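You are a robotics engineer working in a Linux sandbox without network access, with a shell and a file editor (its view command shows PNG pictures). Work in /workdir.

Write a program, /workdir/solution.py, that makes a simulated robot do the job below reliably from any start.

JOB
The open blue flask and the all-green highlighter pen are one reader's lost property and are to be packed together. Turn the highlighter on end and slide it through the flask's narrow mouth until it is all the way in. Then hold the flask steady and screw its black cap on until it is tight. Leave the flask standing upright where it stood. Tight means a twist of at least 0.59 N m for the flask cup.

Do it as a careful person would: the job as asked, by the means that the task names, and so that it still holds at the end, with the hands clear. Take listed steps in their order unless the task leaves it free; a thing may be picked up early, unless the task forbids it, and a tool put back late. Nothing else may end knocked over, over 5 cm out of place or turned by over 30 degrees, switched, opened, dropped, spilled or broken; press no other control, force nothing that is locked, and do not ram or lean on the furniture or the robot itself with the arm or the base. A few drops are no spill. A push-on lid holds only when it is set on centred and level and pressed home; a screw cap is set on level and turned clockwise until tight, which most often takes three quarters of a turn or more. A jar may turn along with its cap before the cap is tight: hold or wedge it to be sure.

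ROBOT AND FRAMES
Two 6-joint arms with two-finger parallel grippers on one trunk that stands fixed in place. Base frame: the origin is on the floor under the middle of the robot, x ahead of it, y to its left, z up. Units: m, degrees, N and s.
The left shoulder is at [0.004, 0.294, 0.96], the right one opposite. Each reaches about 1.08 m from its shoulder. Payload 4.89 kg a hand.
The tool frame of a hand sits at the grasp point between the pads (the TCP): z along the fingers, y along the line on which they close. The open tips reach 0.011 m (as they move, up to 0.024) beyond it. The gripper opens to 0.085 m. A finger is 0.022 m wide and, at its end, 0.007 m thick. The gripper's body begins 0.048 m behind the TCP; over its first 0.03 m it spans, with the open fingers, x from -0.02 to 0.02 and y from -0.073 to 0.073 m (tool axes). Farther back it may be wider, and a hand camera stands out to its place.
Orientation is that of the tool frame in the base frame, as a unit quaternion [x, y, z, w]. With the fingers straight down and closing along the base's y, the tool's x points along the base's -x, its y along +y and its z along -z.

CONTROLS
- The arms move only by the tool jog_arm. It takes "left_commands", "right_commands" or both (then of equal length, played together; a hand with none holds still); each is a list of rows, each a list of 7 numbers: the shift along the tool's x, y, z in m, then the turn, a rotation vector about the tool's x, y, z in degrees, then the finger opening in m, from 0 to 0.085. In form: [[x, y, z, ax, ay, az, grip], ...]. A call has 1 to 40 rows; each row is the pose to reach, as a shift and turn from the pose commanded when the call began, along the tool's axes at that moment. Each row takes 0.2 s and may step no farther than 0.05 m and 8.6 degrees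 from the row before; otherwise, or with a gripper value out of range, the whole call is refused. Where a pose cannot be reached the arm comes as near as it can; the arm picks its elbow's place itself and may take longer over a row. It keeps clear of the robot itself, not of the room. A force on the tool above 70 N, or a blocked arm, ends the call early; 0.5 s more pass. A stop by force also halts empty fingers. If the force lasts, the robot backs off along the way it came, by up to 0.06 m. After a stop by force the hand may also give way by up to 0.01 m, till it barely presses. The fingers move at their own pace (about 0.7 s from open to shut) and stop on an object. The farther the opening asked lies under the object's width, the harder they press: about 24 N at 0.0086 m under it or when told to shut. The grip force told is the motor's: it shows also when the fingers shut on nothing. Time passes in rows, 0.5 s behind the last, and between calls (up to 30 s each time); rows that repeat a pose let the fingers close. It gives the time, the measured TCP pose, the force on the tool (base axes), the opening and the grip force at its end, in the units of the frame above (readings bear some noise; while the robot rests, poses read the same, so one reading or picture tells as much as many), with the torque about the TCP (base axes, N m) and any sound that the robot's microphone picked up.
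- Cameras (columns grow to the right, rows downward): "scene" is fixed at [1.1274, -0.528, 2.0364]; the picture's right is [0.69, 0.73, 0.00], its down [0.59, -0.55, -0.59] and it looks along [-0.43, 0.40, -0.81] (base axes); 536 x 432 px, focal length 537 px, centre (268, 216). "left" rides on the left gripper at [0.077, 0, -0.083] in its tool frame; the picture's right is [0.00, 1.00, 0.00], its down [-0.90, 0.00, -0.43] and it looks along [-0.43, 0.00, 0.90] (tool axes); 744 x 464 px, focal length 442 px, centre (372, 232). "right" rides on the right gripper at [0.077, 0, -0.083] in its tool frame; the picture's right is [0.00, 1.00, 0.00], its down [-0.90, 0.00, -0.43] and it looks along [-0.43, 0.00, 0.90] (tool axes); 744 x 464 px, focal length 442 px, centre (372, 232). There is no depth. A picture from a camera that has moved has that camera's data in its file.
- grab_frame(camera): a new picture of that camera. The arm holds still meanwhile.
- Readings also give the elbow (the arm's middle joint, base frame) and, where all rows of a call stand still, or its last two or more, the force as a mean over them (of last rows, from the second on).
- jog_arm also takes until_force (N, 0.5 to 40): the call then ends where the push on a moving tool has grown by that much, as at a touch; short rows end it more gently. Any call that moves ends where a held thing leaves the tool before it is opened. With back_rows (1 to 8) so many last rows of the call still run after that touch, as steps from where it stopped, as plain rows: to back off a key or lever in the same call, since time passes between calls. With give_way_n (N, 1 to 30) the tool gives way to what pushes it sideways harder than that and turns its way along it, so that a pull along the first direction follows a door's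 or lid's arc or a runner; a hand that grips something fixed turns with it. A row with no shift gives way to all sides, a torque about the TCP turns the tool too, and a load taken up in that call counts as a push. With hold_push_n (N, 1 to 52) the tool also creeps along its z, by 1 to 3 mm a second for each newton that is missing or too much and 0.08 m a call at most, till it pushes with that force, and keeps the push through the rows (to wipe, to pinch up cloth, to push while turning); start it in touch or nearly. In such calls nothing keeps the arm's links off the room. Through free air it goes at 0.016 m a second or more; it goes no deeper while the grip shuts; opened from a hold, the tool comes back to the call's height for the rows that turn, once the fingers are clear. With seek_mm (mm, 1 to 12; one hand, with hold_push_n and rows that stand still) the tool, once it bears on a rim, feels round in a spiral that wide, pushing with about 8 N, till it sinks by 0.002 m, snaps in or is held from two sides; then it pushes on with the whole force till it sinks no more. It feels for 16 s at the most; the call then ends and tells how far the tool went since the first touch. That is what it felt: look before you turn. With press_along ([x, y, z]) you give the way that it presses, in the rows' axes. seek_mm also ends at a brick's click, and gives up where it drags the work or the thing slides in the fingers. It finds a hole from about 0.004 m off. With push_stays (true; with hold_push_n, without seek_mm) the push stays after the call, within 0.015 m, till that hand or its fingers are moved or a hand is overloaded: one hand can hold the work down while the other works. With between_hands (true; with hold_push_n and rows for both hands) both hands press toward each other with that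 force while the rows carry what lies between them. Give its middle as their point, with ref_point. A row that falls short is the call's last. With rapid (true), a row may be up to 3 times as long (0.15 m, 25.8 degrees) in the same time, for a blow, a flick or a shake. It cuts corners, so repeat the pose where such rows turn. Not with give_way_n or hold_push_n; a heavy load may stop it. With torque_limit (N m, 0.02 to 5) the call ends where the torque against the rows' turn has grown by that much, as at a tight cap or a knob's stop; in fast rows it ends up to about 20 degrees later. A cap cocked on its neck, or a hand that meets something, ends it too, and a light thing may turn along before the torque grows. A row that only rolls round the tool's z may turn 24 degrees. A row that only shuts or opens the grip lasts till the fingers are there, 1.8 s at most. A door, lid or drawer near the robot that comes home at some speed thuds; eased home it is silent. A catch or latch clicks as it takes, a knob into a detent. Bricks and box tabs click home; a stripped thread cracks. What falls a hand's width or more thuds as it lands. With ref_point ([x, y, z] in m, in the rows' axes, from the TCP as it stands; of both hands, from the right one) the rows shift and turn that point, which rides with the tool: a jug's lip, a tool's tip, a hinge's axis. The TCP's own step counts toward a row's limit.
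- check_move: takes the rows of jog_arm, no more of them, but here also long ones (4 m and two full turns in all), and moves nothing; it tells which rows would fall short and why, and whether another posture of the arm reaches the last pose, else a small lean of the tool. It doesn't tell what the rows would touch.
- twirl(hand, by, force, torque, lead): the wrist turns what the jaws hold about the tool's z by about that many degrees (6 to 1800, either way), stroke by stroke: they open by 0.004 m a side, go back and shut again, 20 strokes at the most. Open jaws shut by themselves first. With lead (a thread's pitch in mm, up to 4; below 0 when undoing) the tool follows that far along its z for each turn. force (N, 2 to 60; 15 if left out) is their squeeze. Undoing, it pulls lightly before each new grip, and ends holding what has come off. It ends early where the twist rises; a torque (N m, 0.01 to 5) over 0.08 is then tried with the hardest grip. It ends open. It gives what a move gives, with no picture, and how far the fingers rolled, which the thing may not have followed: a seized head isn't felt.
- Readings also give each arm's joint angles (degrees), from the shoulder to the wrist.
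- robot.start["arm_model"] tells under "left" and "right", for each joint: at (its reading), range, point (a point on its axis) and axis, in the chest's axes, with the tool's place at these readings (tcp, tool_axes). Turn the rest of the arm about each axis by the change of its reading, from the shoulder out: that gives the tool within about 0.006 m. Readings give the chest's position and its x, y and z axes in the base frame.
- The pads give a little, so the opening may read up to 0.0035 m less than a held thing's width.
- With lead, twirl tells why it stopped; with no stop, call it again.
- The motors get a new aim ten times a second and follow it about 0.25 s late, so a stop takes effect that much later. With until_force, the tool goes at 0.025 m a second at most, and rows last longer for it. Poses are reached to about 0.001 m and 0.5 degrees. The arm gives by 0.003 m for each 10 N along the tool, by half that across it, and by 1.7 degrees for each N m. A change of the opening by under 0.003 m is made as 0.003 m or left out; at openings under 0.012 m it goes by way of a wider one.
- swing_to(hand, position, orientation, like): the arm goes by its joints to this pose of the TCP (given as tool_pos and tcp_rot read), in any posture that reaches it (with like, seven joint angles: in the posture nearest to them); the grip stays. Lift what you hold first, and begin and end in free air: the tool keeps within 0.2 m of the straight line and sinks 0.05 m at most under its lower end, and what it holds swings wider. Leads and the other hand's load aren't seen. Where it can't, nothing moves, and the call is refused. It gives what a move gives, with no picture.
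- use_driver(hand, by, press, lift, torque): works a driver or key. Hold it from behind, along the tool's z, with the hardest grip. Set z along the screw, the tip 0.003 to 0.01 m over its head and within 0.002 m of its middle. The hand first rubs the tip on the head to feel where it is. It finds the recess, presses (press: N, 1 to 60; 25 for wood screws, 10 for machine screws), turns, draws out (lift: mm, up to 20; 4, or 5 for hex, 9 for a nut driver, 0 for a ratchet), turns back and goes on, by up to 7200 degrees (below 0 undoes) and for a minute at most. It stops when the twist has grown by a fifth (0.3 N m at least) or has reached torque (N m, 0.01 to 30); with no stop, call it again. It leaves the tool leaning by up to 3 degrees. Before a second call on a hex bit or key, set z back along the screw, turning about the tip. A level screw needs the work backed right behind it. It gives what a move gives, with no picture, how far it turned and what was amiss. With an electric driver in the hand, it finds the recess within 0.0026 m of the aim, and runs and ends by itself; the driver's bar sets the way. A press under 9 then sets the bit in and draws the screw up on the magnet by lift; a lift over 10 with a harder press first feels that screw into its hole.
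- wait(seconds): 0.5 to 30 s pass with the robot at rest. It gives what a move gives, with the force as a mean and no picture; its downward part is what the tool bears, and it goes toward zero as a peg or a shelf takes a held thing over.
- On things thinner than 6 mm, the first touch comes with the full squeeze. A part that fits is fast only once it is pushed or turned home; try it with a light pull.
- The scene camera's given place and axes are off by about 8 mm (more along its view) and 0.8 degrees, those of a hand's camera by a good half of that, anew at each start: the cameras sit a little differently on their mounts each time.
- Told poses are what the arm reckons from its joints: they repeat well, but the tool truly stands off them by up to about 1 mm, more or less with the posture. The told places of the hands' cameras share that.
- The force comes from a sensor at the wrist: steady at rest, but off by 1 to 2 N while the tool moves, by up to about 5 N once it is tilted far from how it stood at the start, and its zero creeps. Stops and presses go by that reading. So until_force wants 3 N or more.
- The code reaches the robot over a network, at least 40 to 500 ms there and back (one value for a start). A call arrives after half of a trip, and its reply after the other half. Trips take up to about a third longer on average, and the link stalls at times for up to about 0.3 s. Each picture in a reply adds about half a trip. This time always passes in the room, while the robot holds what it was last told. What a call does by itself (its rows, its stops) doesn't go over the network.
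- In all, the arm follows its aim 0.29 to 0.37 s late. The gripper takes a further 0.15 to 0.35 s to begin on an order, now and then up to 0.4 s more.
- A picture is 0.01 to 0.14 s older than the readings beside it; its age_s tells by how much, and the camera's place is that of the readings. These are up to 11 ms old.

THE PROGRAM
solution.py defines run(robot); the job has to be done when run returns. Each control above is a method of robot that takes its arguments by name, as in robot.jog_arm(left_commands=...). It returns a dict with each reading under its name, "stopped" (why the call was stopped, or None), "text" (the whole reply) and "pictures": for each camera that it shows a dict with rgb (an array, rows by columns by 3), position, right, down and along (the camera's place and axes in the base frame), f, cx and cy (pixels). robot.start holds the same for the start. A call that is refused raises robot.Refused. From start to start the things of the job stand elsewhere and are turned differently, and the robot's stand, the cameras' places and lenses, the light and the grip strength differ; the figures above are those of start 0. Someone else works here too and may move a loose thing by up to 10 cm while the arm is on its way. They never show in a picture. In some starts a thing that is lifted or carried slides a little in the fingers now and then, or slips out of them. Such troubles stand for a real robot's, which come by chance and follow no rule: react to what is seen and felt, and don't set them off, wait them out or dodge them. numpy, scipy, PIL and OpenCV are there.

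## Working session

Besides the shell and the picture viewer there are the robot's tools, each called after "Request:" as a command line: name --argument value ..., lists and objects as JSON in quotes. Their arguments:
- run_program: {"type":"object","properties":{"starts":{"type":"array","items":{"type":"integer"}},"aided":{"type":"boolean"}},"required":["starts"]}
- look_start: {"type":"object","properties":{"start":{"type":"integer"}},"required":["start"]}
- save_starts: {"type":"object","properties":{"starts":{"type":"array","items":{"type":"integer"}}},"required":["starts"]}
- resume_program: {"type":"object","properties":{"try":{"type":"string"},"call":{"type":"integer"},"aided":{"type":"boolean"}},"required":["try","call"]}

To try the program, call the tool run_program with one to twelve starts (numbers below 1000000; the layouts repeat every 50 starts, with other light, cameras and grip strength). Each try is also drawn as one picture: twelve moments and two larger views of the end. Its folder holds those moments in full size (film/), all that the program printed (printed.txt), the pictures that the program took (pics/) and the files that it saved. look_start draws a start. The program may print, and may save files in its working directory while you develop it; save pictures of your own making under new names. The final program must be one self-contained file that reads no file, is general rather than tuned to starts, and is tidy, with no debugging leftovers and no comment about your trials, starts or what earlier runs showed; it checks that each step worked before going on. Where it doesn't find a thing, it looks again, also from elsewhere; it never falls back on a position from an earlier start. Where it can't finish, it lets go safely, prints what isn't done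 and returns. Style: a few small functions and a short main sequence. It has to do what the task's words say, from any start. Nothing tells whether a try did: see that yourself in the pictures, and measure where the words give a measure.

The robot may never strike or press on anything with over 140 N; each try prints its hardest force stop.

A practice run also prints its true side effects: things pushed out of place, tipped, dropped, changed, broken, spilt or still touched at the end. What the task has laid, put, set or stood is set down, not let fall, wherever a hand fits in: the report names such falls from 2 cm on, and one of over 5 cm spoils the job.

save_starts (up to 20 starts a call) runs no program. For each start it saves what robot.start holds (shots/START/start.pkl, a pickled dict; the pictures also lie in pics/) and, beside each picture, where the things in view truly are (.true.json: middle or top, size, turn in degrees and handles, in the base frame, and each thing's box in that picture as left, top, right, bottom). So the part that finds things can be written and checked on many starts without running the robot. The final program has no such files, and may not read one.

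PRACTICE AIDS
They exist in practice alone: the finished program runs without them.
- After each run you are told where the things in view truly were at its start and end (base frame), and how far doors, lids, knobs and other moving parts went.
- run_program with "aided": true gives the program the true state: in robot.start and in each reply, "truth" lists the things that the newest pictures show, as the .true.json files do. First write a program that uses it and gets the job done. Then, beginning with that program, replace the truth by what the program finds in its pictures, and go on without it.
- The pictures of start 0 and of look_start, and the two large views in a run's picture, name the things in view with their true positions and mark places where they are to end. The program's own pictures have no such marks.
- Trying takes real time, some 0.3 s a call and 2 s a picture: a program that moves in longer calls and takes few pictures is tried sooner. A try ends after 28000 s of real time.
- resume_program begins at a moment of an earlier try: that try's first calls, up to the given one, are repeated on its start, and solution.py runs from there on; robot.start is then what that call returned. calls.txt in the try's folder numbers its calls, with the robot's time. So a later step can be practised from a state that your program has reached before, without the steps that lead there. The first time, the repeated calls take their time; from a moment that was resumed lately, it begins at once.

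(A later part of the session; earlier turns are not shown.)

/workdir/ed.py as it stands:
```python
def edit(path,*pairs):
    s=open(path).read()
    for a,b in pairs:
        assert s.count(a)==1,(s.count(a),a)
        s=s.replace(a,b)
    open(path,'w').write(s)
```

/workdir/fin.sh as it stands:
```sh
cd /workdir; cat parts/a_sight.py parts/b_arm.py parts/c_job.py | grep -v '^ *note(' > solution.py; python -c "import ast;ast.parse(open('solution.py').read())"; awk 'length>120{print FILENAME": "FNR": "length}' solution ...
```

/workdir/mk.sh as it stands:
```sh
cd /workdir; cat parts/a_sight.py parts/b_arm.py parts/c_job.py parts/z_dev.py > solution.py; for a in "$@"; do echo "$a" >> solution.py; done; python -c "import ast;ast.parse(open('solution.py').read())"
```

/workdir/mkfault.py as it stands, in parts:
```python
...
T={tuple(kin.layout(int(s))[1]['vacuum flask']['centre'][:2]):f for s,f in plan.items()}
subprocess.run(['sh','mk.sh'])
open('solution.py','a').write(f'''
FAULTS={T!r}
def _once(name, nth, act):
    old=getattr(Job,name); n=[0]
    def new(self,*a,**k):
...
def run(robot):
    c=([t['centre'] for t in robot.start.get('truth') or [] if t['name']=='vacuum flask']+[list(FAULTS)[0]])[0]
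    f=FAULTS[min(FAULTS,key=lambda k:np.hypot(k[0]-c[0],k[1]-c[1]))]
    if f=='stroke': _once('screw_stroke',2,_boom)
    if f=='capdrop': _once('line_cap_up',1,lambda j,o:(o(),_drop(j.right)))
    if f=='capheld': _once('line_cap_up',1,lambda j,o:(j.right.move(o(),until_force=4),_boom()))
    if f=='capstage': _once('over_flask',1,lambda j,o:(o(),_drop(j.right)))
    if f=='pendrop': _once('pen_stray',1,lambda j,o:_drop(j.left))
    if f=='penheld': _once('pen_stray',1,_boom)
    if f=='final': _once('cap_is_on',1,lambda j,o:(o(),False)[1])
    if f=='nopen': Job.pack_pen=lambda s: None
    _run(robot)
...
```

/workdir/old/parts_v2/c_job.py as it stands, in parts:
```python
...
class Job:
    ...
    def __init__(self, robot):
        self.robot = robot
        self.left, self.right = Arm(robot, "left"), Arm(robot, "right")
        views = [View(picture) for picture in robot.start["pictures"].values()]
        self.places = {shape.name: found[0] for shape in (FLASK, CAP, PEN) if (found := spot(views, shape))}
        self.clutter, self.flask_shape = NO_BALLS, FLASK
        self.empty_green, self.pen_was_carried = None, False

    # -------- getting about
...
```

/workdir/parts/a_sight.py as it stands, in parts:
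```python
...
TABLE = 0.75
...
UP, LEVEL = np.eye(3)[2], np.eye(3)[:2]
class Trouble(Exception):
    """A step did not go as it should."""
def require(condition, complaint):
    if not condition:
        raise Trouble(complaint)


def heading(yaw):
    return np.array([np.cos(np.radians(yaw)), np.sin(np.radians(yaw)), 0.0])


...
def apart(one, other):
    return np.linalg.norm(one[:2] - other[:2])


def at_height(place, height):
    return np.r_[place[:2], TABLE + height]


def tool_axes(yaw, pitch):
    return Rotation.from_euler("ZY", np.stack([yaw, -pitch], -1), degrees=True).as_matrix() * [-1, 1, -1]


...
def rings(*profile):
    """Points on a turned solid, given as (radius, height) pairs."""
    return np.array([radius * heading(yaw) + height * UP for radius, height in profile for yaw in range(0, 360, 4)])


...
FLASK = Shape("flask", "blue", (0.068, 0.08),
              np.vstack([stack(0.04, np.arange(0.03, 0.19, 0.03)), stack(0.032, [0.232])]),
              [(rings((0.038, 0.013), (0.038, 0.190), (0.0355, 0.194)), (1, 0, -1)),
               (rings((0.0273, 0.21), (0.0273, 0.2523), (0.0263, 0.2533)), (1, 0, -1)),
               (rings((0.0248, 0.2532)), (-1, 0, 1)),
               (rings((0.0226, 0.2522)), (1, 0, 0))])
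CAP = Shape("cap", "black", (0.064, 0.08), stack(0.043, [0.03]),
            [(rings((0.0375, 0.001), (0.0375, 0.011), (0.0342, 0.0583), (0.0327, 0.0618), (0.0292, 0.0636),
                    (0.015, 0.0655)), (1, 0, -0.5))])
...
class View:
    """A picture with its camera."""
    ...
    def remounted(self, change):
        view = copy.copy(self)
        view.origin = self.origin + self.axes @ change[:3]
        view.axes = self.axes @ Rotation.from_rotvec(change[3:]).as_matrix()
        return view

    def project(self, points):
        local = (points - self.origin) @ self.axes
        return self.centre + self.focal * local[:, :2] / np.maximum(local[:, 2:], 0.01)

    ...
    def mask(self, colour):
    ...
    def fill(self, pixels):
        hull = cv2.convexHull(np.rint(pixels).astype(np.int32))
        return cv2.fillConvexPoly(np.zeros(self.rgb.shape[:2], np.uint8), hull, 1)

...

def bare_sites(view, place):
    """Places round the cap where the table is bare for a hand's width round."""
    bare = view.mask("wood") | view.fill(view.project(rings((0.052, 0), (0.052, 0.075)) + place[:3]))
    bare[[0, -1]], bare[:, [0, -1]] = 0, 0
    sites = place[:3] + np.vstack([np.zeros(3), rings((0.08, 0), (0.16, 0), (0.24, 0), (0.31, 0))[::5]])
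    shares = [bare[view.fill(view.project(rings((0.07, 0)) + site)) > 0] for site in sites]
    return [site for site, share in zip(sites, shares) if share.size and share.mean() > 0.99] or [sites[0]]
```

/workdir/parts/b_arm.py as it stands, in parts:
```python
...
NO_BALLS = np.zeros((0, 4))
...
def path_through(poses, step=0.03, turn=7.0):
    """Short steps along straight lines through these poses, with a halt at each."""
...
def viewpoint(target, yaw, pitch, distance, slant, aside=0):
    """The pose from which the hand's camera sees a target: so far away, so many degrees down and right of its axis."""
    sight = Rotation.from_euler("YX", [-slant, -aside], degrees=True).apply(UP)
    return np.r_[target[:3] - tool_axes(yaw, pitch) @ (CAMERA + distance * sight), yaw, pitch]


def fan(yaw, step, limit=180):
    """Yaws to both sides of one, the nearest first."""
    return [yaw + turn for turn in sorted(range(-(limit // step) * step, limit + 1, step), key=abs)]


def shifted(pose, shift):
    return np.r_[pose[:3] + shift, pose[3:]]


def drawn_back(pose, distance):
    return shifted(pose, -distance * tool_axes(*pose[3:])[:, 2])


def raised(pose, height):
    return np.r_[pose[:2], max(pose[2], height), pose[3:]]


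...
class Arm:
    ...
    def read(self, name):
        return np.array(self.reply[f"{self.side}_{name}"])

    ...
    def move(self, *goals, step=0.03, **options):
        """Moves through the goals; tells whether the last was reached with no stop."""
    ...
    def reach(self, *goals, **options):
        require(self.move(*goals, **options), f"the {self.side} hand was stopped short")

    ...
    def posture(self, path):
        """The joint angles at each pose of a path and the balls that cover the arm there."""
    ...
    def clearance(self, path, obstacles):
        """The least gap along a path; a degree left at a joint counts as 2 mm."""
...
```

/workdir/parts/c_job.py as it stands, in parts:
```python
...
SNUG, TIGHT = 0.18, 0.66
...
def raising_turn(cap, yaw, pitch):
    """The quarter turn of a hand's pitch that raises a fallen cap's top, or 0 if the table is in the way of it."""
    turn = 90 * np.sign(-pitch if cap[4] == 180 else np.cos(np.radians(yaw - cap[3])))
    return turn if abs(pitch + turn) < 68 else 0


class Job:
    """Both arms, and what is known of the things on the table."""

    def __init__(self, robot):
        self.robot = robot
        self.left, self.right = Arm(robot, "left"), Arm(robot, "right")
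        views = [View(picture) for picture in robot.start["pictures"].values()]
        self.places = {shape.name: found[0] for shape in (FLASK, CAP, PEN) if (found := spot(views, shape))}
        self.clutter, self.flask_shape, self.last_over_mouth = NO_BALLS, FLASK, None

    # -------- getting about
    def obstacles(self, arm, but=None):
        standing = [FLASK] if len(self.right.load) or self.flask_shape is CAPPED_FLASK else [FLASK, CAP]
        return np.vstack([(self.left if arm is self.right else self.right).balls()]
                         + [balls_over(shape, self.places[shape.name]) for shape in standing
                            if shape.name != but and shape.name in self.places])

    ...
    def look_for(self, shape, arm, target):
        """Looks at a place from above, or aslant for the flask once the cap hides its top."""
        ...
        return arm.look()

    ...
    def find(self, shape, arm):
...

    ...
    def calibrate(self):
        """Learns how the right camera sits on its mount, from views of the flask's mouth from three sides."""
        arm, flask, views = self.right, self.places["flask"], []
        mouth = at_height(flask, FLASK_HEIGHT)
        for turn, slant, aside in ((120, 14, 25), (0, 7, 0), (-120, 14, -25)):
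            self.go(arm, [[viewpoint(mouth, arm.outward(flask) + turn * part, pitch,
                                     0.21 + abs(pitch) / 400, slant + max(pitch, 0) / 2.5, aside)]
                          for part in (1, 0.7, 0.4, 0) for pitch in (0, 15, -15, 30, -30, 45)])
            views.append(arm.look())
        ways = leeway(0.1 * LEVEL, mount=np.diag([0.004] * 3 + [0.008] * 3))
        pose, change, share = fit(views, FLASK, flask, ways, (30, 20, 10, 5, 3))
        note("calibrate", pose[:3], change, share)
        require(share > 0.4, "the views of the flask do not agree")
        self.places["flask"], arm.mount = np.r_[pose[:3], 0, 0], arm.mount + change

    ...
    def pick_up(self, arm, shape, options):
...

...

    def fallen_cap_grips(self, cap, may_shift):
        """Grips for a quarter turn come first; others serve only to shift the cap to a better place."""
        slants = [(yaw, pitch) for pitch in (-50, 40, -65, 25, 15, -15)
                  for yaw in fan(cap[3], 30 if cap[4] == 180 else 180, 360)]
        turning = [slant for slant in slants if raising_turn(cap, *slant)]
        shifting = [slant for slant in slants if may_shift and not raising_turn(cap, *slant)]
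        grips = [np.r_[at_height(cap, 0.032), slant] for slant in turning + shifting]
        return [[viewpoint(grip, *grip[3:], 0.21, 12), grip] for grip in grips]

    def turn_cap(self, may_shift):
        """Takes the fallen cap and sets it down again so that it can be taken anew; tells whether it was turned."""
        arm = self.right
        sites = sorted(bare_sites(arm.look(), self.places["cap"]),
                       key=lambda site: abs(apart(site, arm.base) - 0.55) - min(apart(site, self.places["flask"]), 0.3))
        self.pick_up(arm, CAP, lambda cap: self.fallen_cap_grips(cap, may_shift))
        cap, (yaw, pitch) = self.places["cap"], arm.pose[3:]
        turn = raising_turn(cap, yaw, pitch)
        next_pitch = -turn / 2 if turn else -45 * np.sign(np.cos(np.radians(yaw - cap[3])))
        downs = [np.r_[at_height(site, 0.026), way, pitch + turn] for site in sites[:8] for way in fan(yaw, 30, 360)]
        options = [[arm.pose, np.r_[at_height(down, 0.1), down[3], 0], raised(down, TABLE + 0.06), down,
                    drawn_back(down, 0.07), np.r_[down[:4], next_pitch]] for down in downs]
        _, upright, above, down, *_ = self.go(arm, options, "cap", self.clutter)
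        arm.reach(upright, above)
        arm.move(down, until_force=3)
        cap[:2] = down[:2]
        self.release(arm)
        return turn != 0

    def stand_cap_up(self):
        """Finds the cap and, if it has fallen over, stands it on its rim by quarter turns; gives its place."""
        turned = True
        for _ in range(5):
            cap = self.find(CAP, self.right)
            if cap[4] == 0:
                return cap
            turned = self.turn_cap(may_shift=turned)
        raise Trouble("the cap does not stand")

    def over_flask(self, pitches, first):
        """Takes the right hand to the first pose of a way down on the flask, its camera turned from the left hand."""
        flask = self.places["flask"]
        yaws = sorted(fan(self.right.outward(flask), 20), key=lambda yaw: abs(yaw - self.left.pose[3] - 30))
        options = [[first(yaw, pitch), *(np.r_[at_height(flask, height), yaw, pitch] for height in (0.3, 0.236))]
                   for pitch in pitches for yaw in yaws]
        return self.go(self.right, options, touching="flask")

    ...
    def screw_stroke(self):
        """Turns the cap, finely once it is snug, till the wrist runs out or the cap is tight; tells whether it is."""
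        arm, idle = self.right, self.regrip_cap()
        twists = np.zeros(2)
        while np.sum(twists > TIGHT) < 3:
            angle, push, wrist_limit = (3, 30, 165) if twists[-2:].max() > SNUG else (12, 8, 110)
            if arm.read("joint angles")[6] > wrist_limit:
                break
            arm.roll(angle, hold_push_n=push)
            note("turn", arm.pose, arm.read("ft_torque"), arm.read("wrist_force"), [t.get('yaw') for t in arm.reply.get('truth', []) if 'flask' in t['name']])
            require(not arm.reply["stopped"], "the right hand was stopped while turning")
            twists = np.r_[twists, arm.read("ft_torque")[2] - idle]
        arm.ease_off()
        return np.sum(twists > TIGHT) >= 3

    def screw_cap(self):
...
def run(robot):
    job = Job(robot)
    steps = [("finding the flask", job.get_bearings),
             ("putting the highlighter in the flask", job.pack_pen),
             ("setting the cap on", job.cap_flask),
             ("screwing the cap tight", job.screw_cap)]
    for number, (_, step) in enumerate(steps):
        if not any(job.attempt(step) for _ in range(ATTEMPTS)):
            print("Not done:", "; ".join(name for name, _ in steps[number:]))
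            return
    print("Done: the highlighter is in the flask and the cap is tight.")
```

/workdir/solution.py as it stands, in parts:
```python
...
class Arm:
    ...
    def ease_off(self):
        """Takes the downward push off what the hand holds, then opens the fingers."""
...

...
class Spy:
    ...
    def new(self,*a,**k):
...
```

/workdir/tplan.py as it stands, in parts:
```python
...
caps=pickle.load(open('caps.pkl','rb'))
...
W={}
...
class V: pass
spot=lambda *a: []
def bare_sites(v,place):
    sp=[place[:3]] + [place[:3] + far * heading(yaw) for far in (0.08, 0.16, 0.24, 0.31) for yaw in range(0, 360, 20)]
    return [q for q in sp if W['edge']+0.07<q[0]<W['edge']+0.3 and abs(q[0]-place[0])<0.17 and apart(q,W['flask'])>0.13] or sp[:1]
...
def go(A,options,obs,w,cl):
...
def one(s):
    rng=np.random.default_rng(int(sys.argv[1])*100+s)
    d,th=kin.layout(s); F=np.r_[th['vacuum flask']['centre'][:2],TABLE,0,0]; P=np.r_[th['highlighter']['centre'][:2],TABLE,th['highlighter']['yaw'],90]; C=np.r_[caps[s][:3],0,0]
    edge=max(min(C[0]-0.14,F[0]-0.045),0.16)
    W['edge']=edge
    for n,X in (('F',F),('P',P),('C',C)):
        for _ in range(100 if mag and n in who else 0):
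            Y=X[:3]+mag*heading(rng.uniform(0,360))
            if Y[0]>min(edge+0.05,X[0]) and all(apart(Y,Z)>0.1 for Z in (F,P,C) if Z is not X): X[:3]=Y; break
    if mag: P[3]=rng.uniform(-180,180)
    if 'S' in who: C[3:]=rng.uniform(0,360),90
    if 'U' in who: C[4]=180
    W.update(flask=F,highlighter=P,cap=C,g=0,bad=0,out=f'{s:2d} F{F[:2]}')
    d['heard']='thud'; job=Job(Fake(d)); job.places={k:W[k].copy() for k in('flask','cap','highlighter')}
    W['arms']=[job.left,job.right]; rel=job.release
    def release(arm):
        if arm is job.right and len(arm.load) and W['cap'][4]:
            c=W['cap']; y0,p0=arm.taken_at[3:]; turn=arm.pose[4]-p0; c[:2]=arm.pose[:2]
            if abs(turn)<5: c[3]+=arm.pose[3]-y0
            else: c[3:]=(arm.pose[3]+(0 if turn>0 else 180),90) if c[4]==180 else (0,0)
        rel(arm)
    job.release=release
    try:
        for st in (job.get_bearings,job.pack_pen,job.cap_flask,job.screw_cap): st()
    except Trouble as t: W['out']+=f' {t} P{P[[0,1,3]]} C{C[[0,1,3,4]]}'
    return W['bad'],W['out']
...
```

View /workdir/m.png

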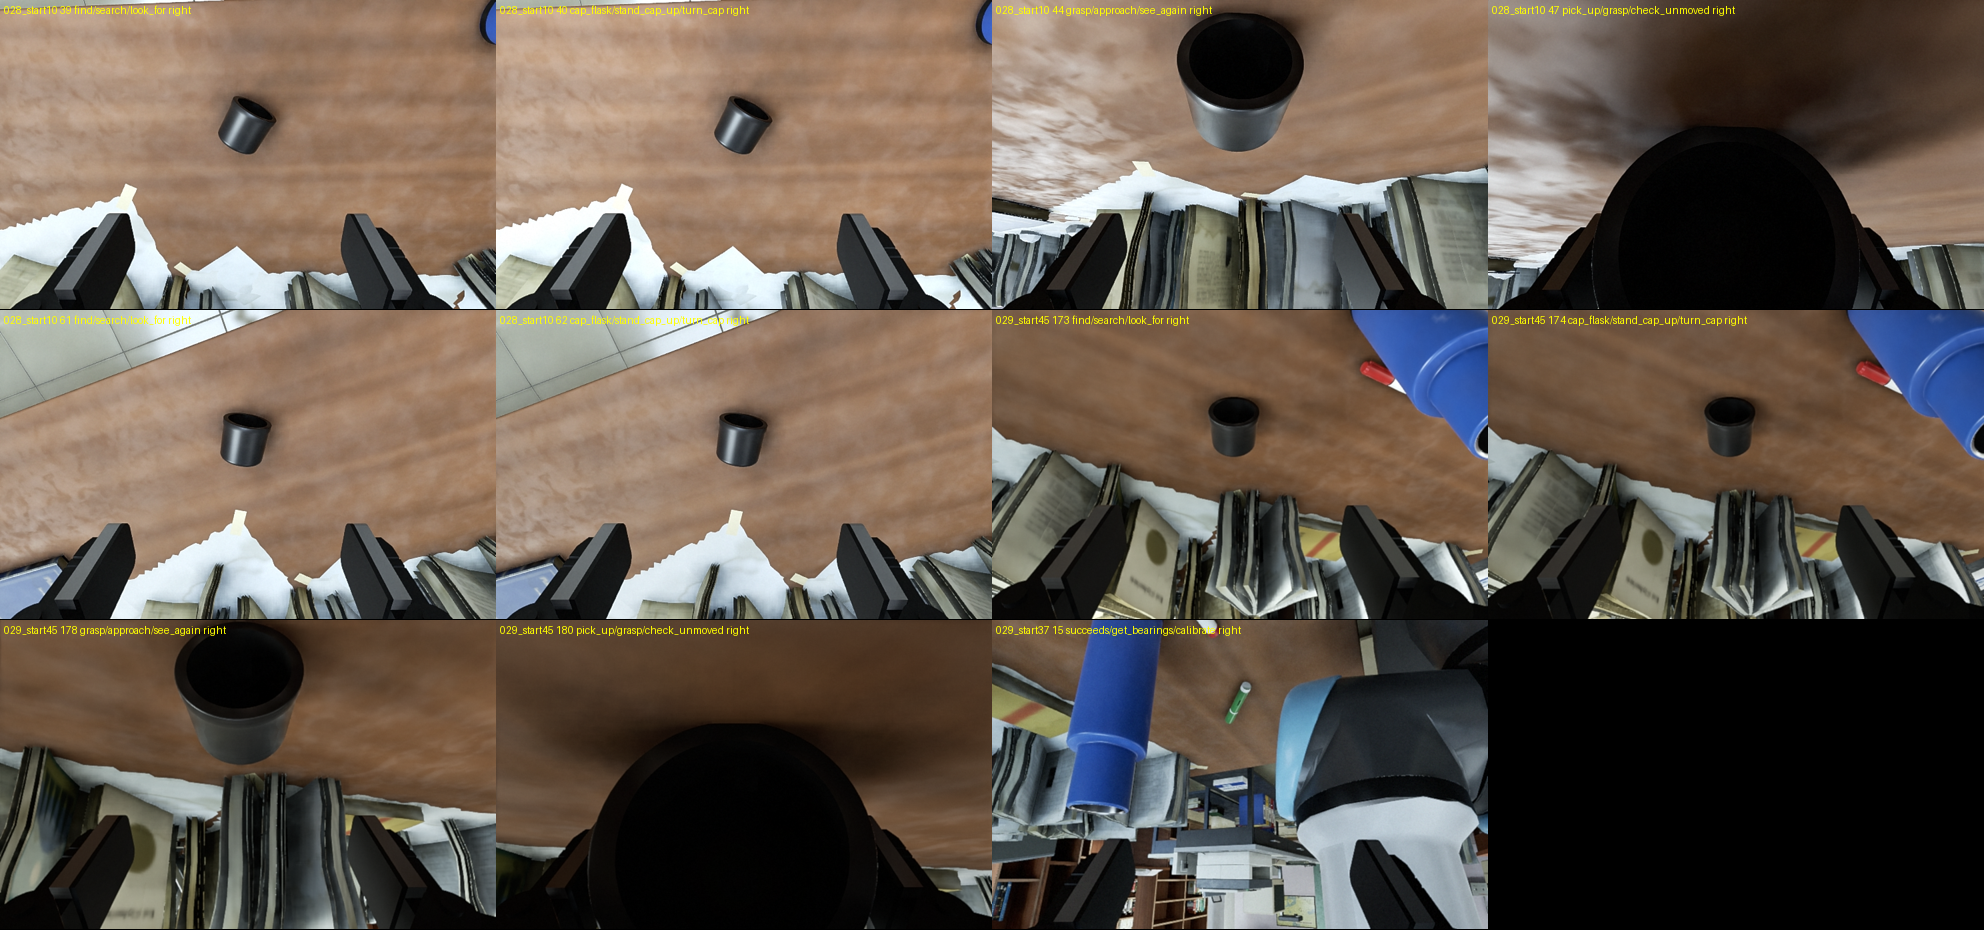

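```bash
cd /workdir && cat > t45.py <<'E'
import pickle,numpy as np
def note(*a): pass
exec(''.join(open(f'parts/{p}.py').read() for p in ('a_sight','b_arm','c_job')))
np.set_printoptions(precision=3,suppress=True,linewidth=200)
L={int(l['tag'].split()[0]):l for l in pickle.load(open('runs/029_start45/log.pkl','rb'))}
class R: start=dict(L[180]['reply'],pictures={})
job=Job(R); arm=job.right; print(arm.pose, arm.read('joint angles'))
cap=np.array([1.0044,-0.0101,0.75,22.8,90]); job.places=dict(cap=cap,flask=np.array([0.772,0.082,0.75,0,0]))
v=View(L[174]['pic']).remounted(L[174]['mount'])
sites=sorted(bare_sites(v,cap),key=lambda site: abs(apart(site, arm.base) - 0.55) - min(apart(site, job.places["flask"]), 0.3))
print(np.array(sites)[:9,:2].T, len(sites))
arm.pose=shifted(arm.pose,0.06*UP); print(arm.posture(arm.pose[None])[0], arm.clearance(arm.pose[None],job.obstacles(arm,'cap')))
for site in sites[:3]:
  for way in (22.8,52.8,82.8,112.8,-7,-37,-67):
    up=np.r_[at_height(site,0.1),way,0]; dn=np.r_[at_height(site,0.026),way,40]
    print(site[:2],way,[round(arm.clearance(path_through(p),job.obstacles(arm,'cap')),3) for p in ([arm.pose,up],[up,up],[dn,dn],[np.r_[dn[:4],-45]]*2,[arm.pose,raised(dn,0.85)])])
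E
python t45.py
```

```text
[ 1.004 -0.011  0.784 22.388 40.011] [ 14.8  79.3   0.   30.6 149.6  85.3  -6. ]
[[ 0.977  1.046  1.058  1.032  0.991  1.018  0.964  0.943  1.044]
 [-0.168 -0.246 -0.315 -0.168 -0.089 -0.089 -0.079 -0.062 -0.079]] 36
[[ 14.831  74.475  31.545 145.784  85.15   -5.801]] 0.05908926462019962
[ 0.977 -0.168] 22.8 [-1.0, -1.0, np.float64(0.028), -1.0, np.float64(0.073)]
[ 0.977 -0.168] 52.8 [-1.0, -1.0, np.float64(0.028), -1.0, np.float64(0.073)]
[ 0.977 -0.168] 82.8 [-1.0, -1.0, np.float64(0.028), -1.0, np.float64(0.048)]
[ 0.977 -0.168] 112.8 [-1.0, -1.0, -1.0, -1.0, -1.0]
[ 0.977 -0.168] -7 [-1.0, -1.0, np.float64(0.028), -1.0, np.float64(0.072)]
[ 0.977 -0.168] -37 [-1.0, -1.0, np.float64(0.028), -1.0, np.float64(0.067)]
[ 0.977 -0.168] -67 [-1.0, -1.0, -1.0, -1.0, -1.0]
[ 1.046 -0.246] 22.8 [-1.0, -1.0, np.float64(0.028), -1.0, np.float64(0.066)]
[ 1.046 -0.246] 52.8 [-1.0, -1.0, np.float64(0.028), -1.0, np.float64(0.052)]
[ 1.046 -0.246] 82.8 [-1.0, -1.0, -1.0, -1.0, -1.0]
[ 1.046 -0.246] 112.8 [-1.0, -1.0, -1.0, -1.0, -1.0]
[ 1.046 -0.246] -7 [-1.0, -1.0, np.float64(0.028), -1.0, np.float64(0.065)]
[ 1.046 -0.246] -37 [-1.0, -1.0, np.float64(0.028), -1.0, np.float64(0.032)]
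[ 1.046 -0.246] -67 [-1.0, -1.0, -1.0, -1.0, -1.0]
[ 1.058 -0.315] 22.8 [-1.0, -1.0, np.float64(0.028), -1.0, np.float64(0.065)]
[ 1.058 -0.315] 52.8 [-1.0, -1.0, np.float64(0.028), -1.0, np.float64(0.039)]
[ 1.058 -0.315] 82.8 [-1.0, -1.0, -1.0, -1.0, -1.0]
[ 1.058 -0.315] 112.8 [-1.0, -1.0, -1.0, -1.0, -1.0]
[ 1.058 -0.315] -7 [-1.0, -1.0, np.float64(0.028), -1.0, np.float64(0.065)]
[ 1.058 -0.315] -37 [-1.0, -1.0, np.float64(0.028), -1.0, np.float64(0.04)]
[ 1.058 -0.315] -67 [-1.0, -1.0, -1.0, -1.0, -1.0]
```

```bash
cd /workdir && python - <<'E'
from ed import edit
s=open('parts/a_sight.py').read()
i=s.index('def bare_sites(')
s=s[:i]+'''def bare_sites(view, centre, cap):
    """Places round a centre where, but for the cap, the table is bare for a hand's width round."""
    bare = view.mask("wood") | view.fill(view.project(rings((0.052, 0), (0.052, 0.075)) + cap[:3]))
    bare[[0, -1]], bare[:, [0, -1]] = 0, 0
    sites = centre[:3] + np.vstack([np.zeros(3), rings((0.08, 0), (0.16, 0), (0.24, 0))[::5]])
    shares = [bare[view.fill(view.project(rings((0.07, 0)) + site)) > 0] for site in sites]
    return [site for site, share in zip(sites, shares) if share.size and share.mean() > 0.99] or [cap[:3].copy()]
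'''
open('parts/a_sight.py','w').write(s)
s=open('parts/c_job.py').read()
i=s.index('    def fallen_cap_grips('); j=s.index('    def over_flask(')
s=s[:i]+'''    def fallen_cap_grips(self, cap, may_shift):
        """Grips for a quarter turn come first; others serve only to shift the cap to a better place."""
        slants = [(yaw, pitch) for pitch in (-50, 40, -65, 25, 15, -15)
                  for yaw in fan(cap[3], 30 if cap[4] == 180 else 180, 360) if from_near_side(yaw, pitch)]
        turning = [slant for slant in slants if raising_turn(cap, *slant)]
        shifting = [slant for slant in slants if may_shift and not raising_turn(cap, *slant)]
        grips = [np.r_[at_height(cap, 0.032), slant] for slant in turning + shifting]
        return [[viewpoint(grip, *grip[3:], 0.21, 12), grip] for grip in grips]

    def turning_sites(self):
        """Bare places near where the cap first stood, the handiest first."""
        home, flask = self.cap_home, self.places["flask"]
        sites = bare_sites(self.look_for(CAP, self.right, home), home, self.places["cap"])
        return sorted(sites, key=lambda site: abs(apart(site, self.right.base) - 0.55) + abs(site[0] - home[0])
                      - min(apart(site, flask), 0.3))[:8]

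    def cap_landings(self, sites, turn):
        """Ways to set the held cap down, turned, that leave room for the next grip; those that stay low come first."""
        arm, cap = self.right, self.places["cap"]
        yaw, pitch = arm.pose[3:]
        next_pitch = -turn / 2 * (cap[4] == 180) if turn else -45 * np.sign(np.cos(np.radians(yaw - cap[3])))
        downs = [np.r_[at_height(site, 0.026), way, pitch + turn] for site in sites for way in fan(yaw, 30, 360)
                 if from_near_side(way, pitch + turn) and from_near_side(way, next_pitch)]
        return [[*start, np.r_[at_height(down, 0.1), down[3], 0], raised(down, TABLE + 0.06), down,
                 drawn_back(down, 0.07), np.r_[down[:4], next_pitch]] for start in ([arm.pose], []) for down in downs]

    def turn_cap(self, may_shift):
        """Takes the fallen cap and sets it down again so that it can be taken anew; tells whether it was turned."""
        arm, sites = self.right, self.turning_sites()
        self.pick_up(arm, CAP, lambda cap: self.fallen_cap_grips(cap, may_shift))
        turn = raising_turn(self.places["cap"], *arm.pose[3:])
        upright, above, down = self.go(arm, self.cap_landings(sites, turn), "cap", self.clutter)[-5:-2]
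        arm.reach(upright, above)
        arm.move(down, until_force=3)
        self.places["cap"][:2] = down[:2]
        self.release(arm)
        return turn != 0

    def stand_cap_up(self):
        """Finds the cap and, if it has fallen over, stands it on its rim by quarter turns; gives its place."""
        turned = True
        for _ in range(6):
            cap = self.find(CAP, self.right)
            if self.cap_home is None:
                self.cap_home = cap[:3].copy()
            if cap[4] == 0:
                return cap
            turned = self.turn_cap(may_shift=turned)
        raise Trouble("the cap does not stand")

'''+s[j:]
open('parts/c_job.py','w').write(s)
edit('parts/c_job.py',
('''

class Job:''','''

def from_near_side(yaw, pitch):
    """Whether a leaning hand keeps its wrist away from what stands farther back on the table."""
    return tool_axes(yaw, pitch)[0, 2] > -0.3


class Job:'''),
('''        self.clutter, self.flask_shape, self.last_over_mouth = NO_BALLS, FLASK, None
''','''        self.clutter, self.flask_shape = NO_BALLS, FLASK
        self.cap_home = self.last_over_mouth = None
'''),
('require(share > 0.4, "the views of the flask do not agree")','require(share > 0.3, "the views of the flask do not agree")'),
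)
edit('tplan.py',
('''def bare_sites(v,place):
    sp=[place[:3]] + [place[:3] + far * heading(yaw) for far in (0.08, 0.16, 0.24, 0.31)''','''def bare_sites(v,place,cap):
    sp=[place[:3]] + [place[:3] + far * heading(yaw) for far in (0.08, 0.16, 0.24)'''),
("C=np.r_[caps[s][:3],0,0]\n","C=np.r_[caps[s][:3],0,0]; home=C[:3].copy()\n"),
("    W['arms']=[","    job.cap_home=home\n    W['arms']=["),
("if Y[0]>min(edge+0.05,X[0]) and","if edge+0.36>Y[0]>min(edge+0.05,X[0]) and"),
)
E
time OMP_NUM_THREADS=1 python tplan.py 1 0.15 CS | cut -c1-200; echo --;  OMP_NUM_THREADS=1 python tplan.py 2 0.15 CU | cut -c1-200
```

```text
36 F[ 0.31 -0.18]  pack_pen(46,-20) slide_pe(0,70) turn_cap(FAIL) the right hand finds no clear way P[   0.31    0.3  -154.72] C[ 0.42 -0.19 41.93 90.  ]
--
real	1m23.774s
user	2m36.799s
sys	0m1.126s
```

```bash
cd /workdir && python - <<'E'
from ed import edit
edit('mkfault.py',("FAULTS={T!r}\n","FAULTS={T!r}\nHOMES={H!r}\n"),
("subprocess.run(","import pickle; caps=pickle.load(open('caps.pkl','rb')); H={k:[float(x) for x in caps[int(s)][:3]] for k,s in zip(T,plan)}\nsubprocess.run("),
("    f=FAULTS[min(FAULTS,key=lambda k:np.hypot(k[0]-c[0],k[1]-c[1]))]\n","    key=min(FAULTS,key=lambda k:np.hypot(k[0]-c[0],k[1]-c[1])); f=FAULTS[key]\n"),
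("Job.pack_pen=lambda s: None","Job.pack_pen=lambda s: setattr(s,'cap_home',np.array(HOMES[key]))"))
E
python mkfault.py 45:nopen 10:nopen 35:nopen 13:nopen; grep -E "^\[(15[0-9]|16[0-9])\|" runs/029_start45/notes.txt | cut -c1-80;  grep -E "^\[(8[0-9])\|" runs/029_start35/notes.txt | cut -c1-80
cat > ev.sh <<'E'
for r in "$@"; do echo == $r; grep -E "grasp cap|left the tool|blocked|TROUBLE|measure cap|go right (turn_cap|approach)|cap_is_on" runs/$r/notes.txt | cut -c1-105 | sed 's/  */ /g' | head -${N:-30}; done
E
```

```text
[150|296] go right park [ 0.42 -0.5   1.18  0.    0.  ]
[156|311] go left park [0.42 0.5  1.18 0.   0.  ]
[159|319] go right watch_flask [ 0.775 -0.122  1.2   90.    30.   ]
[160|319] cap_is_on 0.4417 [0.7742 0.0825 0.75   0.     0.    ] 0.1875 [0.5794 0
[162|322] go right look_for [ 0.61  -0.033  1.182 35.113 20.   ]
[163|322] measure flask [0.7752 0.0836 0.75   0.     0.    ] 0.6938
[165|327] go right look_for [ 0.73  -0.327  1.139  7.864  0.   ]
[168|332] go right park [ 0.42 -0.5   1.18  0.    0.  ]
[83|174] go left park [0.42 0.5  1.18 0.   0.  ]
[86|182] go right watch_flask [ 0.794 -0.251  1.2   75.    30.   ]
[87|182] cap_is_on 0.45 [ 0.8462 -0.0545  0.75    0.      0.    ] 0.204 [-0.0103
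[89|186] go right look_for [ 0.664 -0.138  1.182 24.993 20.   ]
```

Request:
resume_program --try "029_start45" --call 160 --aided true

```text
start 45: the program ran to its end; ended at 871 s after 283 calls; force stops 0; side effects: none; picture: runs/030_start45/film.png
truly, at the start (base frame, m): highlighter middle [0.771, 0.311, 0.758], turned 44.0 degrees; vacuum flask middle [0.772, 0.082, 0.876], turned 144.0 degrees
truly, at the end (base frame, m): highlighter middle [0.782, 0.091, 0.819], turned 40.0 degrees; vacuum flask middle [0.773, 0.083, 0.876], turned 143.0 degrees
Trouble: the right hand was stopped short
Trouble: the right hand was stopped short
Done: the highlighter is in the flask and the cap is tight.
```

Request:
resume_program --try "027_start10" --call 86 --aided true

```text
start 10: the program ran to its end; ended at 520 s after 160 calls; force stops 0; side effects: none; picture: runs/031_start10/film.png
truly, at the start (base frame, m): highlighter middle [0.481, 0.248, 0.758], turned 151.0 degrees; vacuum flask middle [0.466, -0.057, 0.876], turned 88.0 degrees
truly, at the end (base frame, m): vacuum flask middle [0.467, -0.057, 0.876], turned 89.0 degrees
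Done: the highlighter is in the flask and the cap is tight.
```

Request:
resume_program --try "029_start35" --call 87 --aided true

```text
start 35: the program ran to its end; ended at 586 s after 199 calls; force stops 0; side effects: none; picture: runs/032_start35/film.png
truly, at the start (base frame, m): highlighter middle [0.763, 0.324, 0.758], turned 144.0 degrees; vacuum flask middle [0.846, -0.052, 0.876], turned -36.0 degrees
truly, at the end (base frame, m): highlighter middle [0.845, -0.054, 0.819], turned -41.0 degrees; vacuum flask middle [0.847, -0.053, 0.876], turned -41.0 degrees
Trouble: the right hand was stopped short
Done: the highlighter is in the flask and the cap is tight.
```

```bash
cd /workdir && sh ev.sh $(ls runs | tail -3)
```

```text
== 030_start45
[22|352] measure cap [ 1.0057 -0.0101 0.75 22.3404 90. ] 0.8083
[28|364] go right approach [ 0.957 -0.03 0.897 22.34 40. ]
[29|364] measure cap [ 1.0042 -0.0097 0.75 22.7299 90. ] 0.85
[32|374] grasp cap 0.0752
[35|378] go right turn_cap [ 1.005 -0.01 0.842 22.662 39.876]
[47|405] measure cap [ 0.793 -0.4497 0.75 87.0021 90. ] 0.7667
[54|418] go right approach [ 0.799 -0.335 0.835 87.002 -50. ]
[55|418] measure cap [ 0.7929 -0.4489 0.75 86.7605 90. ] 0.475
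[58|427] grasp cap 0.0741
[59|428] STOP stopped in row 6 (right hand): the held thing left the tool; the commanded 
[59|428] TROUBLE the right hand was stopped short
[78|466] measure cap [ 0.7981 -0.3865 0.75 0. 180. ] 0.8458
[81|468] measure cap [ 0.7976 -0.3866 0.75 0. 180. ] 0.7875
[88|482] go right approach [ 0.798 -0.502 0.835 -90. -50. ]
[89|482] measure cap [ 0.7993 -0.3883 0.75 0. 180. ] 0.65
[92|491] grasp cap 0.073
[95|496] go right turn_cap [ 0.8 -0.389 0.842 -90.255 -49.76 ]
[106|520] measure cap [ 0.8011 -0.4523 0.75 269.8275 90. ] 0.6167
[113|532] go right approach [ 0.801 -0.505 0.897 89.827 40. ]
[114|532] measure cap [ 0.801 -0.455 0.75 269.4309 90. ] 0.675
[117|541] grasp cap 0.0737
[118|543] STOP stopped in row 6 (right hand): the held thing left the tool; the commanded 
[118|543] TROUBLE the right hand was stopped short
[137|581] measure cap [ 0.8252 -0.4973 0.75 0. 180. ] 0.8167
[144|594] go right approach [ 0.825 -0.382 0.835 90. -50. ]
[145|594] measure cap [ 0.8236 -0.4963 0.75 0. 180. ] 0.6375
[148|603] grasp cap 0.0741
[151|608] go right turn_cap [ 0.824 -0.496 0.842 90.01 -50.014]
[162|632] measure cap [ 0.7936 -0.4534 0.75 90.7031 90. ] 0.7667
[169|645] go right approach [ 0.792 -0.338 0.835 90.703 -50. ]
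== 031_start10
[17|221] measure cap [ 0.5554 -0.1371 0.75 0. 180. ] 0.8083
[24|236] go right approach [ 0.555 -0.252 0.835 -90. -50. ]
[25|236] measure cap [ 0.5556 -0.1387 0.75 0. 180. ] 0.7042
[28|246] grasp cap 0.0732
[31|251] go right turn_cap [ 0.556 -0.139 0.841 -90.357 -50.049]
[42|275] measure cap [ 0.5734 -0.3567 0.75 270.1078 90. ] 0.7333
[49|289] go right approach [ 0.574 -0.472 0.835 -89.892 -50. ]
[50|289] measure cap [ 0.5759 -0.3573 0.75 269.8362 90. ] 0.6583
[53|299] grasp cap 0.0737
[56|305] go right turn_cap [ 0.575 -0.357 0.842 -89.785 -49.867]
[67|329] measure cap [ 0.58 -0.3549 0.75 0. 0. ] 0.9583
[82|363] go right approach [ 0.578 -0.355 0.892 7.134 0. ]
[83|363] measure cap [ 0.5801 -0.3549 0.75 0. 0. ] 0.8417
[86|372] grasp cap 0.0732
[158|514] cap_is_on 0.6917 [ 0.4673 -0.0568 0.75 0. 0. ] 0.1989 [-0.0294 -0.162 0. ] 0.6
== 032_start35
[21|215] measure cap [ 0.8272 -0.4501 0.75 0. 180. ] 0.7542
[28|230] go right approach [ 0.77 -0.55 0.835 -120. -50. ]
[29|230] measure cap [ 0.8289 -0.451 0.75 0. 180. ] 0.7167
[32|240] grasp cap 0.072
[33|242] STOP stopped in row 7 (right hand): the held thing left the tool; the commanded 
[33|242] TROUBLE the right hand was stopped short
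[52|280] measure cap [ 0.8286 -0.4468 0.75 0. 180. ] 0.7917
[59|295] go right approach [ 0.771 -0.547 0.835 -120. -50. ]
[60|295] measure cap [ 0.8302 -0.448 0.75 0. 180. ] 0.725
[63|305] grasp cap 0.072
[66|310] go right turn_cap [ 0.83 -0.448 0.843 -120.223 -50.041]
[77|334] measure cap [ 0.7467 -0.4438 0.75 270.9729 90. ] 0.625
[84|350] go right approach [ 0.749 -0.559 0.835 -89.027 -50. ]
[85|350] measure cap [ 0.7515 -0.4439 0.75 271.4665 90. ] 0.5583
[88|360] grasp cap 0.0736
[91|365] go right turn_cap [ 0.752 -0.444 0.842 -89.02 -49.975]
[102|390] measure cap [ 0.743 -0.4421 0.75 0. 0. ] 0.9583
[117|424] go right approach [ 0.712 -0.441 0.887 -1.852 15. ]
[118|424] measure cap [ 0.7429 -0.4419 0.75 0. 0. ] 0.575
[121|433] grasp cap 0.0725
[197|580] cap_is_on 0.6958 [ 0.8463 -0.0539 0.75 0. 0. ] 0.1994 [ 0.0089 -0.065 0. ] 0.6
```

```bash
cd /workdir && python - <<'E'
from ed import edit
edit('parts/c_job.py',
('''        twists = np.zeros(2)
        while np.sum(twists > TIGHT) < 3:
            angle, push, wrist_limit = (3, 30, 165) if twists[-2:].max() > SNUG else (12, 8, 110)
''','''        twists, self.twist = [0.0, 0.0], 0.0
        while self.twist < TIGHT:
            angle, push, wrist_limit = (3, 30, 165) if max(twists[-2:]) > SNUG else (12, 8, 110)
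'''),
('''            twists = np.r_[twists, arm.read("ft_torque")[2] - idle]
        arm.ease_off()
        return np.sum(twists > TIGHT) >= 3
''','''            twists.append(arm.read("ft_torque")[2] - idle)
            self.twist = sorted(twists)[-3]  # a twist counts once three readings have reached it
        arm.ease_off()
        return self.twist >= TIGHT
'''),
('''        self.clutter, self.flask_shape = NO_BALLS, FLASK
''','''        self.clutter, self.flask_shape, self.twist = NO_BALLS, FLASK, 0.0
'''),
('''print("Done: the highlighter is in the flask and the cap is tight.")''','''print(f"Done: the highlighter is in the flask and the cap is tight at {job.twist:.2f} N m.")'''),
)
E
sh fin.sh; grep -n "note\|truth" solution.py; OMP_NUM_THREADS=1 python tplan.py 1 0 P; cp solution.py old/final_a.py
```

```text
  949  5557 47713 solution.py
576:        """Measures a thing with a hand's camera and notes what lies round it; gives its place, or None."""
```

Request:
run_program --starts '[126,127,128,129,130,131,132,133,134,136,139,140]'

```text
start 126: the program ran to its end; ended at 286 s after 141 calls; force stops 0; side effects: none; picture: runs/033_start126/film.png
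truly, at the start (base frame, m): highlighter middle [0.688, 0.381, 0.758], turned 41.0 degrees; vacuum flask middle [0.774, -0.281, 0.876], turned -130.0 degrees
truly, at the end (base frame, m): highlighter middle [0.777, -0.283, 0.819], turned -43.0 degrees; vacuum flask middle [0.775, -0.281, 0.876], turned -132.0 degrees
Done: the highlighter is in the flask and the cap is tight at 0.70 N m.

start 127: the program ran to its end; ended at 301 s after 156 calls; force stops 0; side effects: none; picture: runs/033_start127/film.png
truly, at the start (base frame, m): highlighter middle [0.271, 0.132, 0.758], turned -127.0 degrees; vacuum flask middle [0.429, -0.213, 0.876], turned -156.0 degrees
truly, at the end (base frame, m): highlighter middle [0.425, -0.215, 0.819], turned -68.0 degrees; vacuum flask middle [0.429, -0.213, 0.876], turned -163.0 degrees
Done: the highlighter is in the flask and the cap is tight at 0.69 N m.

start 128: the program ran to its end; ended at 573 s after 301 calls; force stops 0; side effects: left vacuum flask/cap on the floor; picture: runs/033_start128/film.png
truly, at the start (base frame, m): highlighter middle [0.719, 0.384, 0.758], turned 34.0 degrees; vacuum flask middle [0.713, -0.163, 0.876], turned 5.0 degrees
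truly, at the end (base frame, m): highlighter middle [0.714, -0.159, 0.819], turned -53.0 degrees; vacuum flask middle [0.714, -0.162, 0.876], turned 6.0 degrees
Trouble: the right hand was stopped short
Trouble: the right hand was stopped short
Trouble: the cap is not to be seen
Trouble: the cap is not to be seen
Trouble: the cap is not to be seen
Trouble: the cap is not to be seen
Not done: setting the cap on; screwing the cap tight

start 129: the program ran to its end; ended at 317 s after 145 calls; force stops 0; side effects: none; picture: runs/033_start129/film.png
truly, at the start (base frame, m): highlighter middle [0.398, 0.403, 0.758], turned 122.0 degrees; vacuum flask middle [0.421, -0.272, 0.876], turned 149.0 degrees
truly, at the end (base frame, m): highlighter middle [0.422, -0.278, 0.819], turned -67.0 degrees; vacuum flask middle [0.421, -0.272, 0.876], turned 148.0 degrees
Done: the highlighter is in the flask and the cap is tight at 0.67 N m.

start 130: the program ran to its end; ended at 272 s after 138 calls; force stops 0; side effects: none; picture: runs/033_start130/film.png
truly, at the start (base frame, m): highlighter middle [0.419, 0.307, 0.758], turned 4.0 degrees; vacuum flask middle [0.424, -0.038, 0.876], turned -85.0 degrees; fanned book middle [0.76, -0.152, 0.865], turned -53.0 degrees
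truly, at the end (base frame, m): highlighter middle [0.426, -0.035, 0.819], turned -52.0 degrees; vacuum flask middle [0.426, -0.036, 0.876], turned -84.0 degrees
Done: the highlighter is in the flask and the cap is tight at 0.68 N m.

start 131: the program ran to its end; ended at 284 s after 140 calls; force stops 0; side effects: none; picture: runs/033_start131/film.png
truly, at the start (base frame, m): highlighter middle [0.444, 0.328, 0.758], turned 18.0 degrees; vacuum flask middle [0.584, -0.109, 0.876], turned -50.0 degrees; flask cup middle [0.52, -0.3, 0.783], turned -90.0 degrees
truly, at the end (base frame, m): highlighter middle [0.586, -0.102, 0.819], turned -52.0 degrees; vacuum flask middle [0.586, -0.108, 0.876], turned -51.0 degrees
Done: the highlighter is in the flask and the cap is tight at 0.71 N m.

start 132: the program ran to its end; ended at 323 s after 171 calls; force stops 0; side effects: none; picture: runs/033_start132/film.png
truly, at the start (base frame, m): highlighter middle [0.636, 0.405, 0.758], turned 102.0 degrees; vacuum flask middle [0.745, -0.147, 0.876], turned -73.0 degrees
truly, at the end (base frame, m): highlighter middle [0.747, -0.149, 0.819], turned -57.0 degrees; vacuum flask middle [0.745, -0.146, 0.876], turned -76.0 degrees
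Trouble: the left hand was stopped short
Done: the highlighter is in the flask and the cap is tight at 0.68 N m.

start 133: the program ran to its end; ended at 276 s after 139 calls; force stops 0; side effects: none; picture: runs/033_start133/film.png
truly, at the start (base frame, m): highlighter middle [0.332, 0.375, 0.758], turned -105.0 degrees; vacuum flask middle [0.357, -0.035, 0.876], turned 139.0 degrees
truly, at the end (base frame, m): highlighter middle [0.356, -0.037, 0.819], turned -77.0 degrees; vacuum flask middle [0.358, -0.035, 0.876], turned 139.0 degrees
Done: the highlighter is in the flask and the cap is tight at 0.67 N m.

start 134: the program ran to its end; ended at 291 s after 139 calls; force stops 0; side effects: none; picture: runs/033_start134/film.png
truly, at the start (base frame, m): highlighter middle [0.366, 0.544, 0.758], turned 118.0 degrees; vacuum flask middle [0.355, -0.022, 0.876], turned 65.0 degrees
truly, at the end (base frame, m): highlighter middle [0.357, -0.02, 0.819], turned -91.0 degrees; vacuum flask middle [0.356, -0.022, 0.876], turned 65.0 degrees
Done: the highlighter is in the flask and the cap is tight at 0.68 N m.

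start 136: the program ran to its end; ended at 350 s after 168 calls; force stops 0; side effects: none; picture: runs/033_start136/film.png
truly, at the start (base frame, m): highlighter middle [0.308, 0.297, 0.758], turned 164.0 degrees; vacuum flask middle [0.311, -0.183, 0.876], turned -38.0 degrees
truly, at the end (base frame, m): highlighter middle [0.311, -0.189, 0.819], turned -71.0 degrees; vacuum flask middle [0.31, -0.184, 0.876], turned -41.0 degrees; flask cup middle [0.31, -0.184, 0.982], turned 82.0 degrees
Trouble: the highlighter has been moved
Done: the highlighter is in the flask and the cap is tight at 0.66 N m.

start 139: the program ran to its end; ended at 330 s after 171 calls; force stops 0; side effects: none; picture: runs/033_start139/film.png
truly, at the start (base frame, m): highlighter middle [0.358, 0.375, 0.758], turned 66.0 degrees; vacuum flask middle [0.31, 0.04, 0.876], turned -101.0 degrees
truly, at the end (base frame, m): highlighter middle [0.313, 0.048, 0.819], turned -107.0 degrees; vacuum flask middle [0.31, 0.04, 0.876], turned -101.0 degrees
Trouble: the highlighter has been moved
Done: the highlighter is in the flask and the cap is tight at 0.81 N m.

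start 140: the program ran to its end; ended at 290 s after 141 calls; force stops 0; side effects: none; picture: runs/033_start140/film.png
truly, at the start (base frame, m): highlighter middle [0.708, 0.418, 0.758], turned 105.0 degrees; vacuum flask middle [0.659, -0.118, 0.876], turned -2.0 degrees
truly, at the end (base frame, m): highlighter middle [0.658, -0.118, 0.819], turned -37.0 degrees; vacuum flask middle [0.659, -0.118, 0.876], turned -2.0 degrees
Done: the highlighter is in the flask and the cap is tight at 0.70 N m.
```

```bash
cd /workdir && ls runs/033_start128 runs/033_start128/film; ls runs/033_start128/pics | grep png | tr '\n' ' '; sed -n 64,125p runs/033_start128/calls.txt | awk '{printf "%s:%s:%s ", $1,$2,substr($4,1,4)}'; python - <<'E'
from PIL import Image,ImageDraw
import glob
ds=sorted(glob.glob('runs/033_*'))
m=Image.new('RGB',(4*480,3*360))
for i,d in enumerate(ds):
    im=Image.open(sorted(glob.glob(d+'/film/*.png'))[-1]).convert('RGB').resize((480,360)); ImageDraw.Draw(im).text((4,4),d,fill='yellow'); m.paste(im,((i%4)*480,(i//4)*360))
m.save('m.png')
E
```

```text
runs/033_start128:
calls.txt
film
film.png
pics
printed.txt
solution.py

runs/033_start128/film:
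00_0s.png
01_27s.png
02_64s.png
03_90s.png
04_119s.png
05_153s.png
06_211s.png
07_268s.png
08_321s.png
09_381s.png
10_485s.png
11_573s.png
000_left.png 000_right.png 000_scene.png 006_right.png 010_right.png 014_right.png 018_right.png 024_left.png 029_left.png 032_left.png 042_right.png 043_right.png 048_right.png 058_right.png 062_right.png 065_right.png 072_right.png 075_right.png 082_right.png 085_right.png 109_right.png 113_right.png 116_right.png 119_right.png 125_right.png 128_right.png 135_right.png 137_right.png 160_right.png 163_right.png 167_right.png 170_scene.png 173_right.png 176_right.png 180_right.png 183_right.png 187_right.png 191_right.png 206_right.png 209_right.png 213_right.png 216_scene.png 219_right.png 222_right.png 225_right.png 229_right.png 233_right.png 236_right.png 251_right.png 255_right.png 258_right.png 261_scene.png 264_right.png 267_right.png 270_right.png 273_right.png 278_right.png 281_right.png 296_right.png 299_right.png 302_right.png 305_scene.png 308_right.png 311_right.png 314_right.png 317_right.png 322_right.png 325_right.png 340_right.png 343_right.png 64:130.6:grab 65:136.9:jog_ 66:137.0:grab 67:139.5:jog_ 68:141.7:jog_ 69:141.8:chec 70:144.2:jog_ 71:146.4:jog_ 72:148.4:jog_ 73:151.0:jog_ 74:153.2:jog_ 75:153.3:chec 76:157.9:jog_ 77:160.5:jog_ 78:162.9:jog_ 79:165.1:jog_ 80:165.2:chec 81:169.6:jog_ 82:173.8:jog_ 83:175.8:jog_ 84:175.9:chec 85:180.7:jog_ 86:180.8:grab 87:181.1:chec 88:185.3:jog_ 89:185.4:grab 90:185.8:chec 91:189.2:jog_ 92:189.2:grab 93:189.7:chec 94:194.3:jog_ 95:194.4:grab 96:196.6:jog_ 97:196.8:chec 98:201.2:jog_ 99:205.4:jog_ 100:205.5:grab 101:210.8:jog_ 102:211.0:grab 103:213.6:jog_ 104:215.6:jog_ 105:216.2:chec 106:219.6:jog_ 107:222.8:jog_ 108:222.9:grab 109:229.2:jog_ 110:229.3:grab 111:231.7:jog_ 112:234.4:jog_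 113:234.6:chec 114:237.5:jog_ 115:239.7:jog_ 116:241.7:jog_ 117:244.3:jog_ 118:246.5:jog_ 119:246.6:chec 120:251.4:jog_ 121:254.2:jog_ 122:256.6:jog_ 123:258.8:jog_ 124:258.9:chec 125:263.3:jog_ 
```

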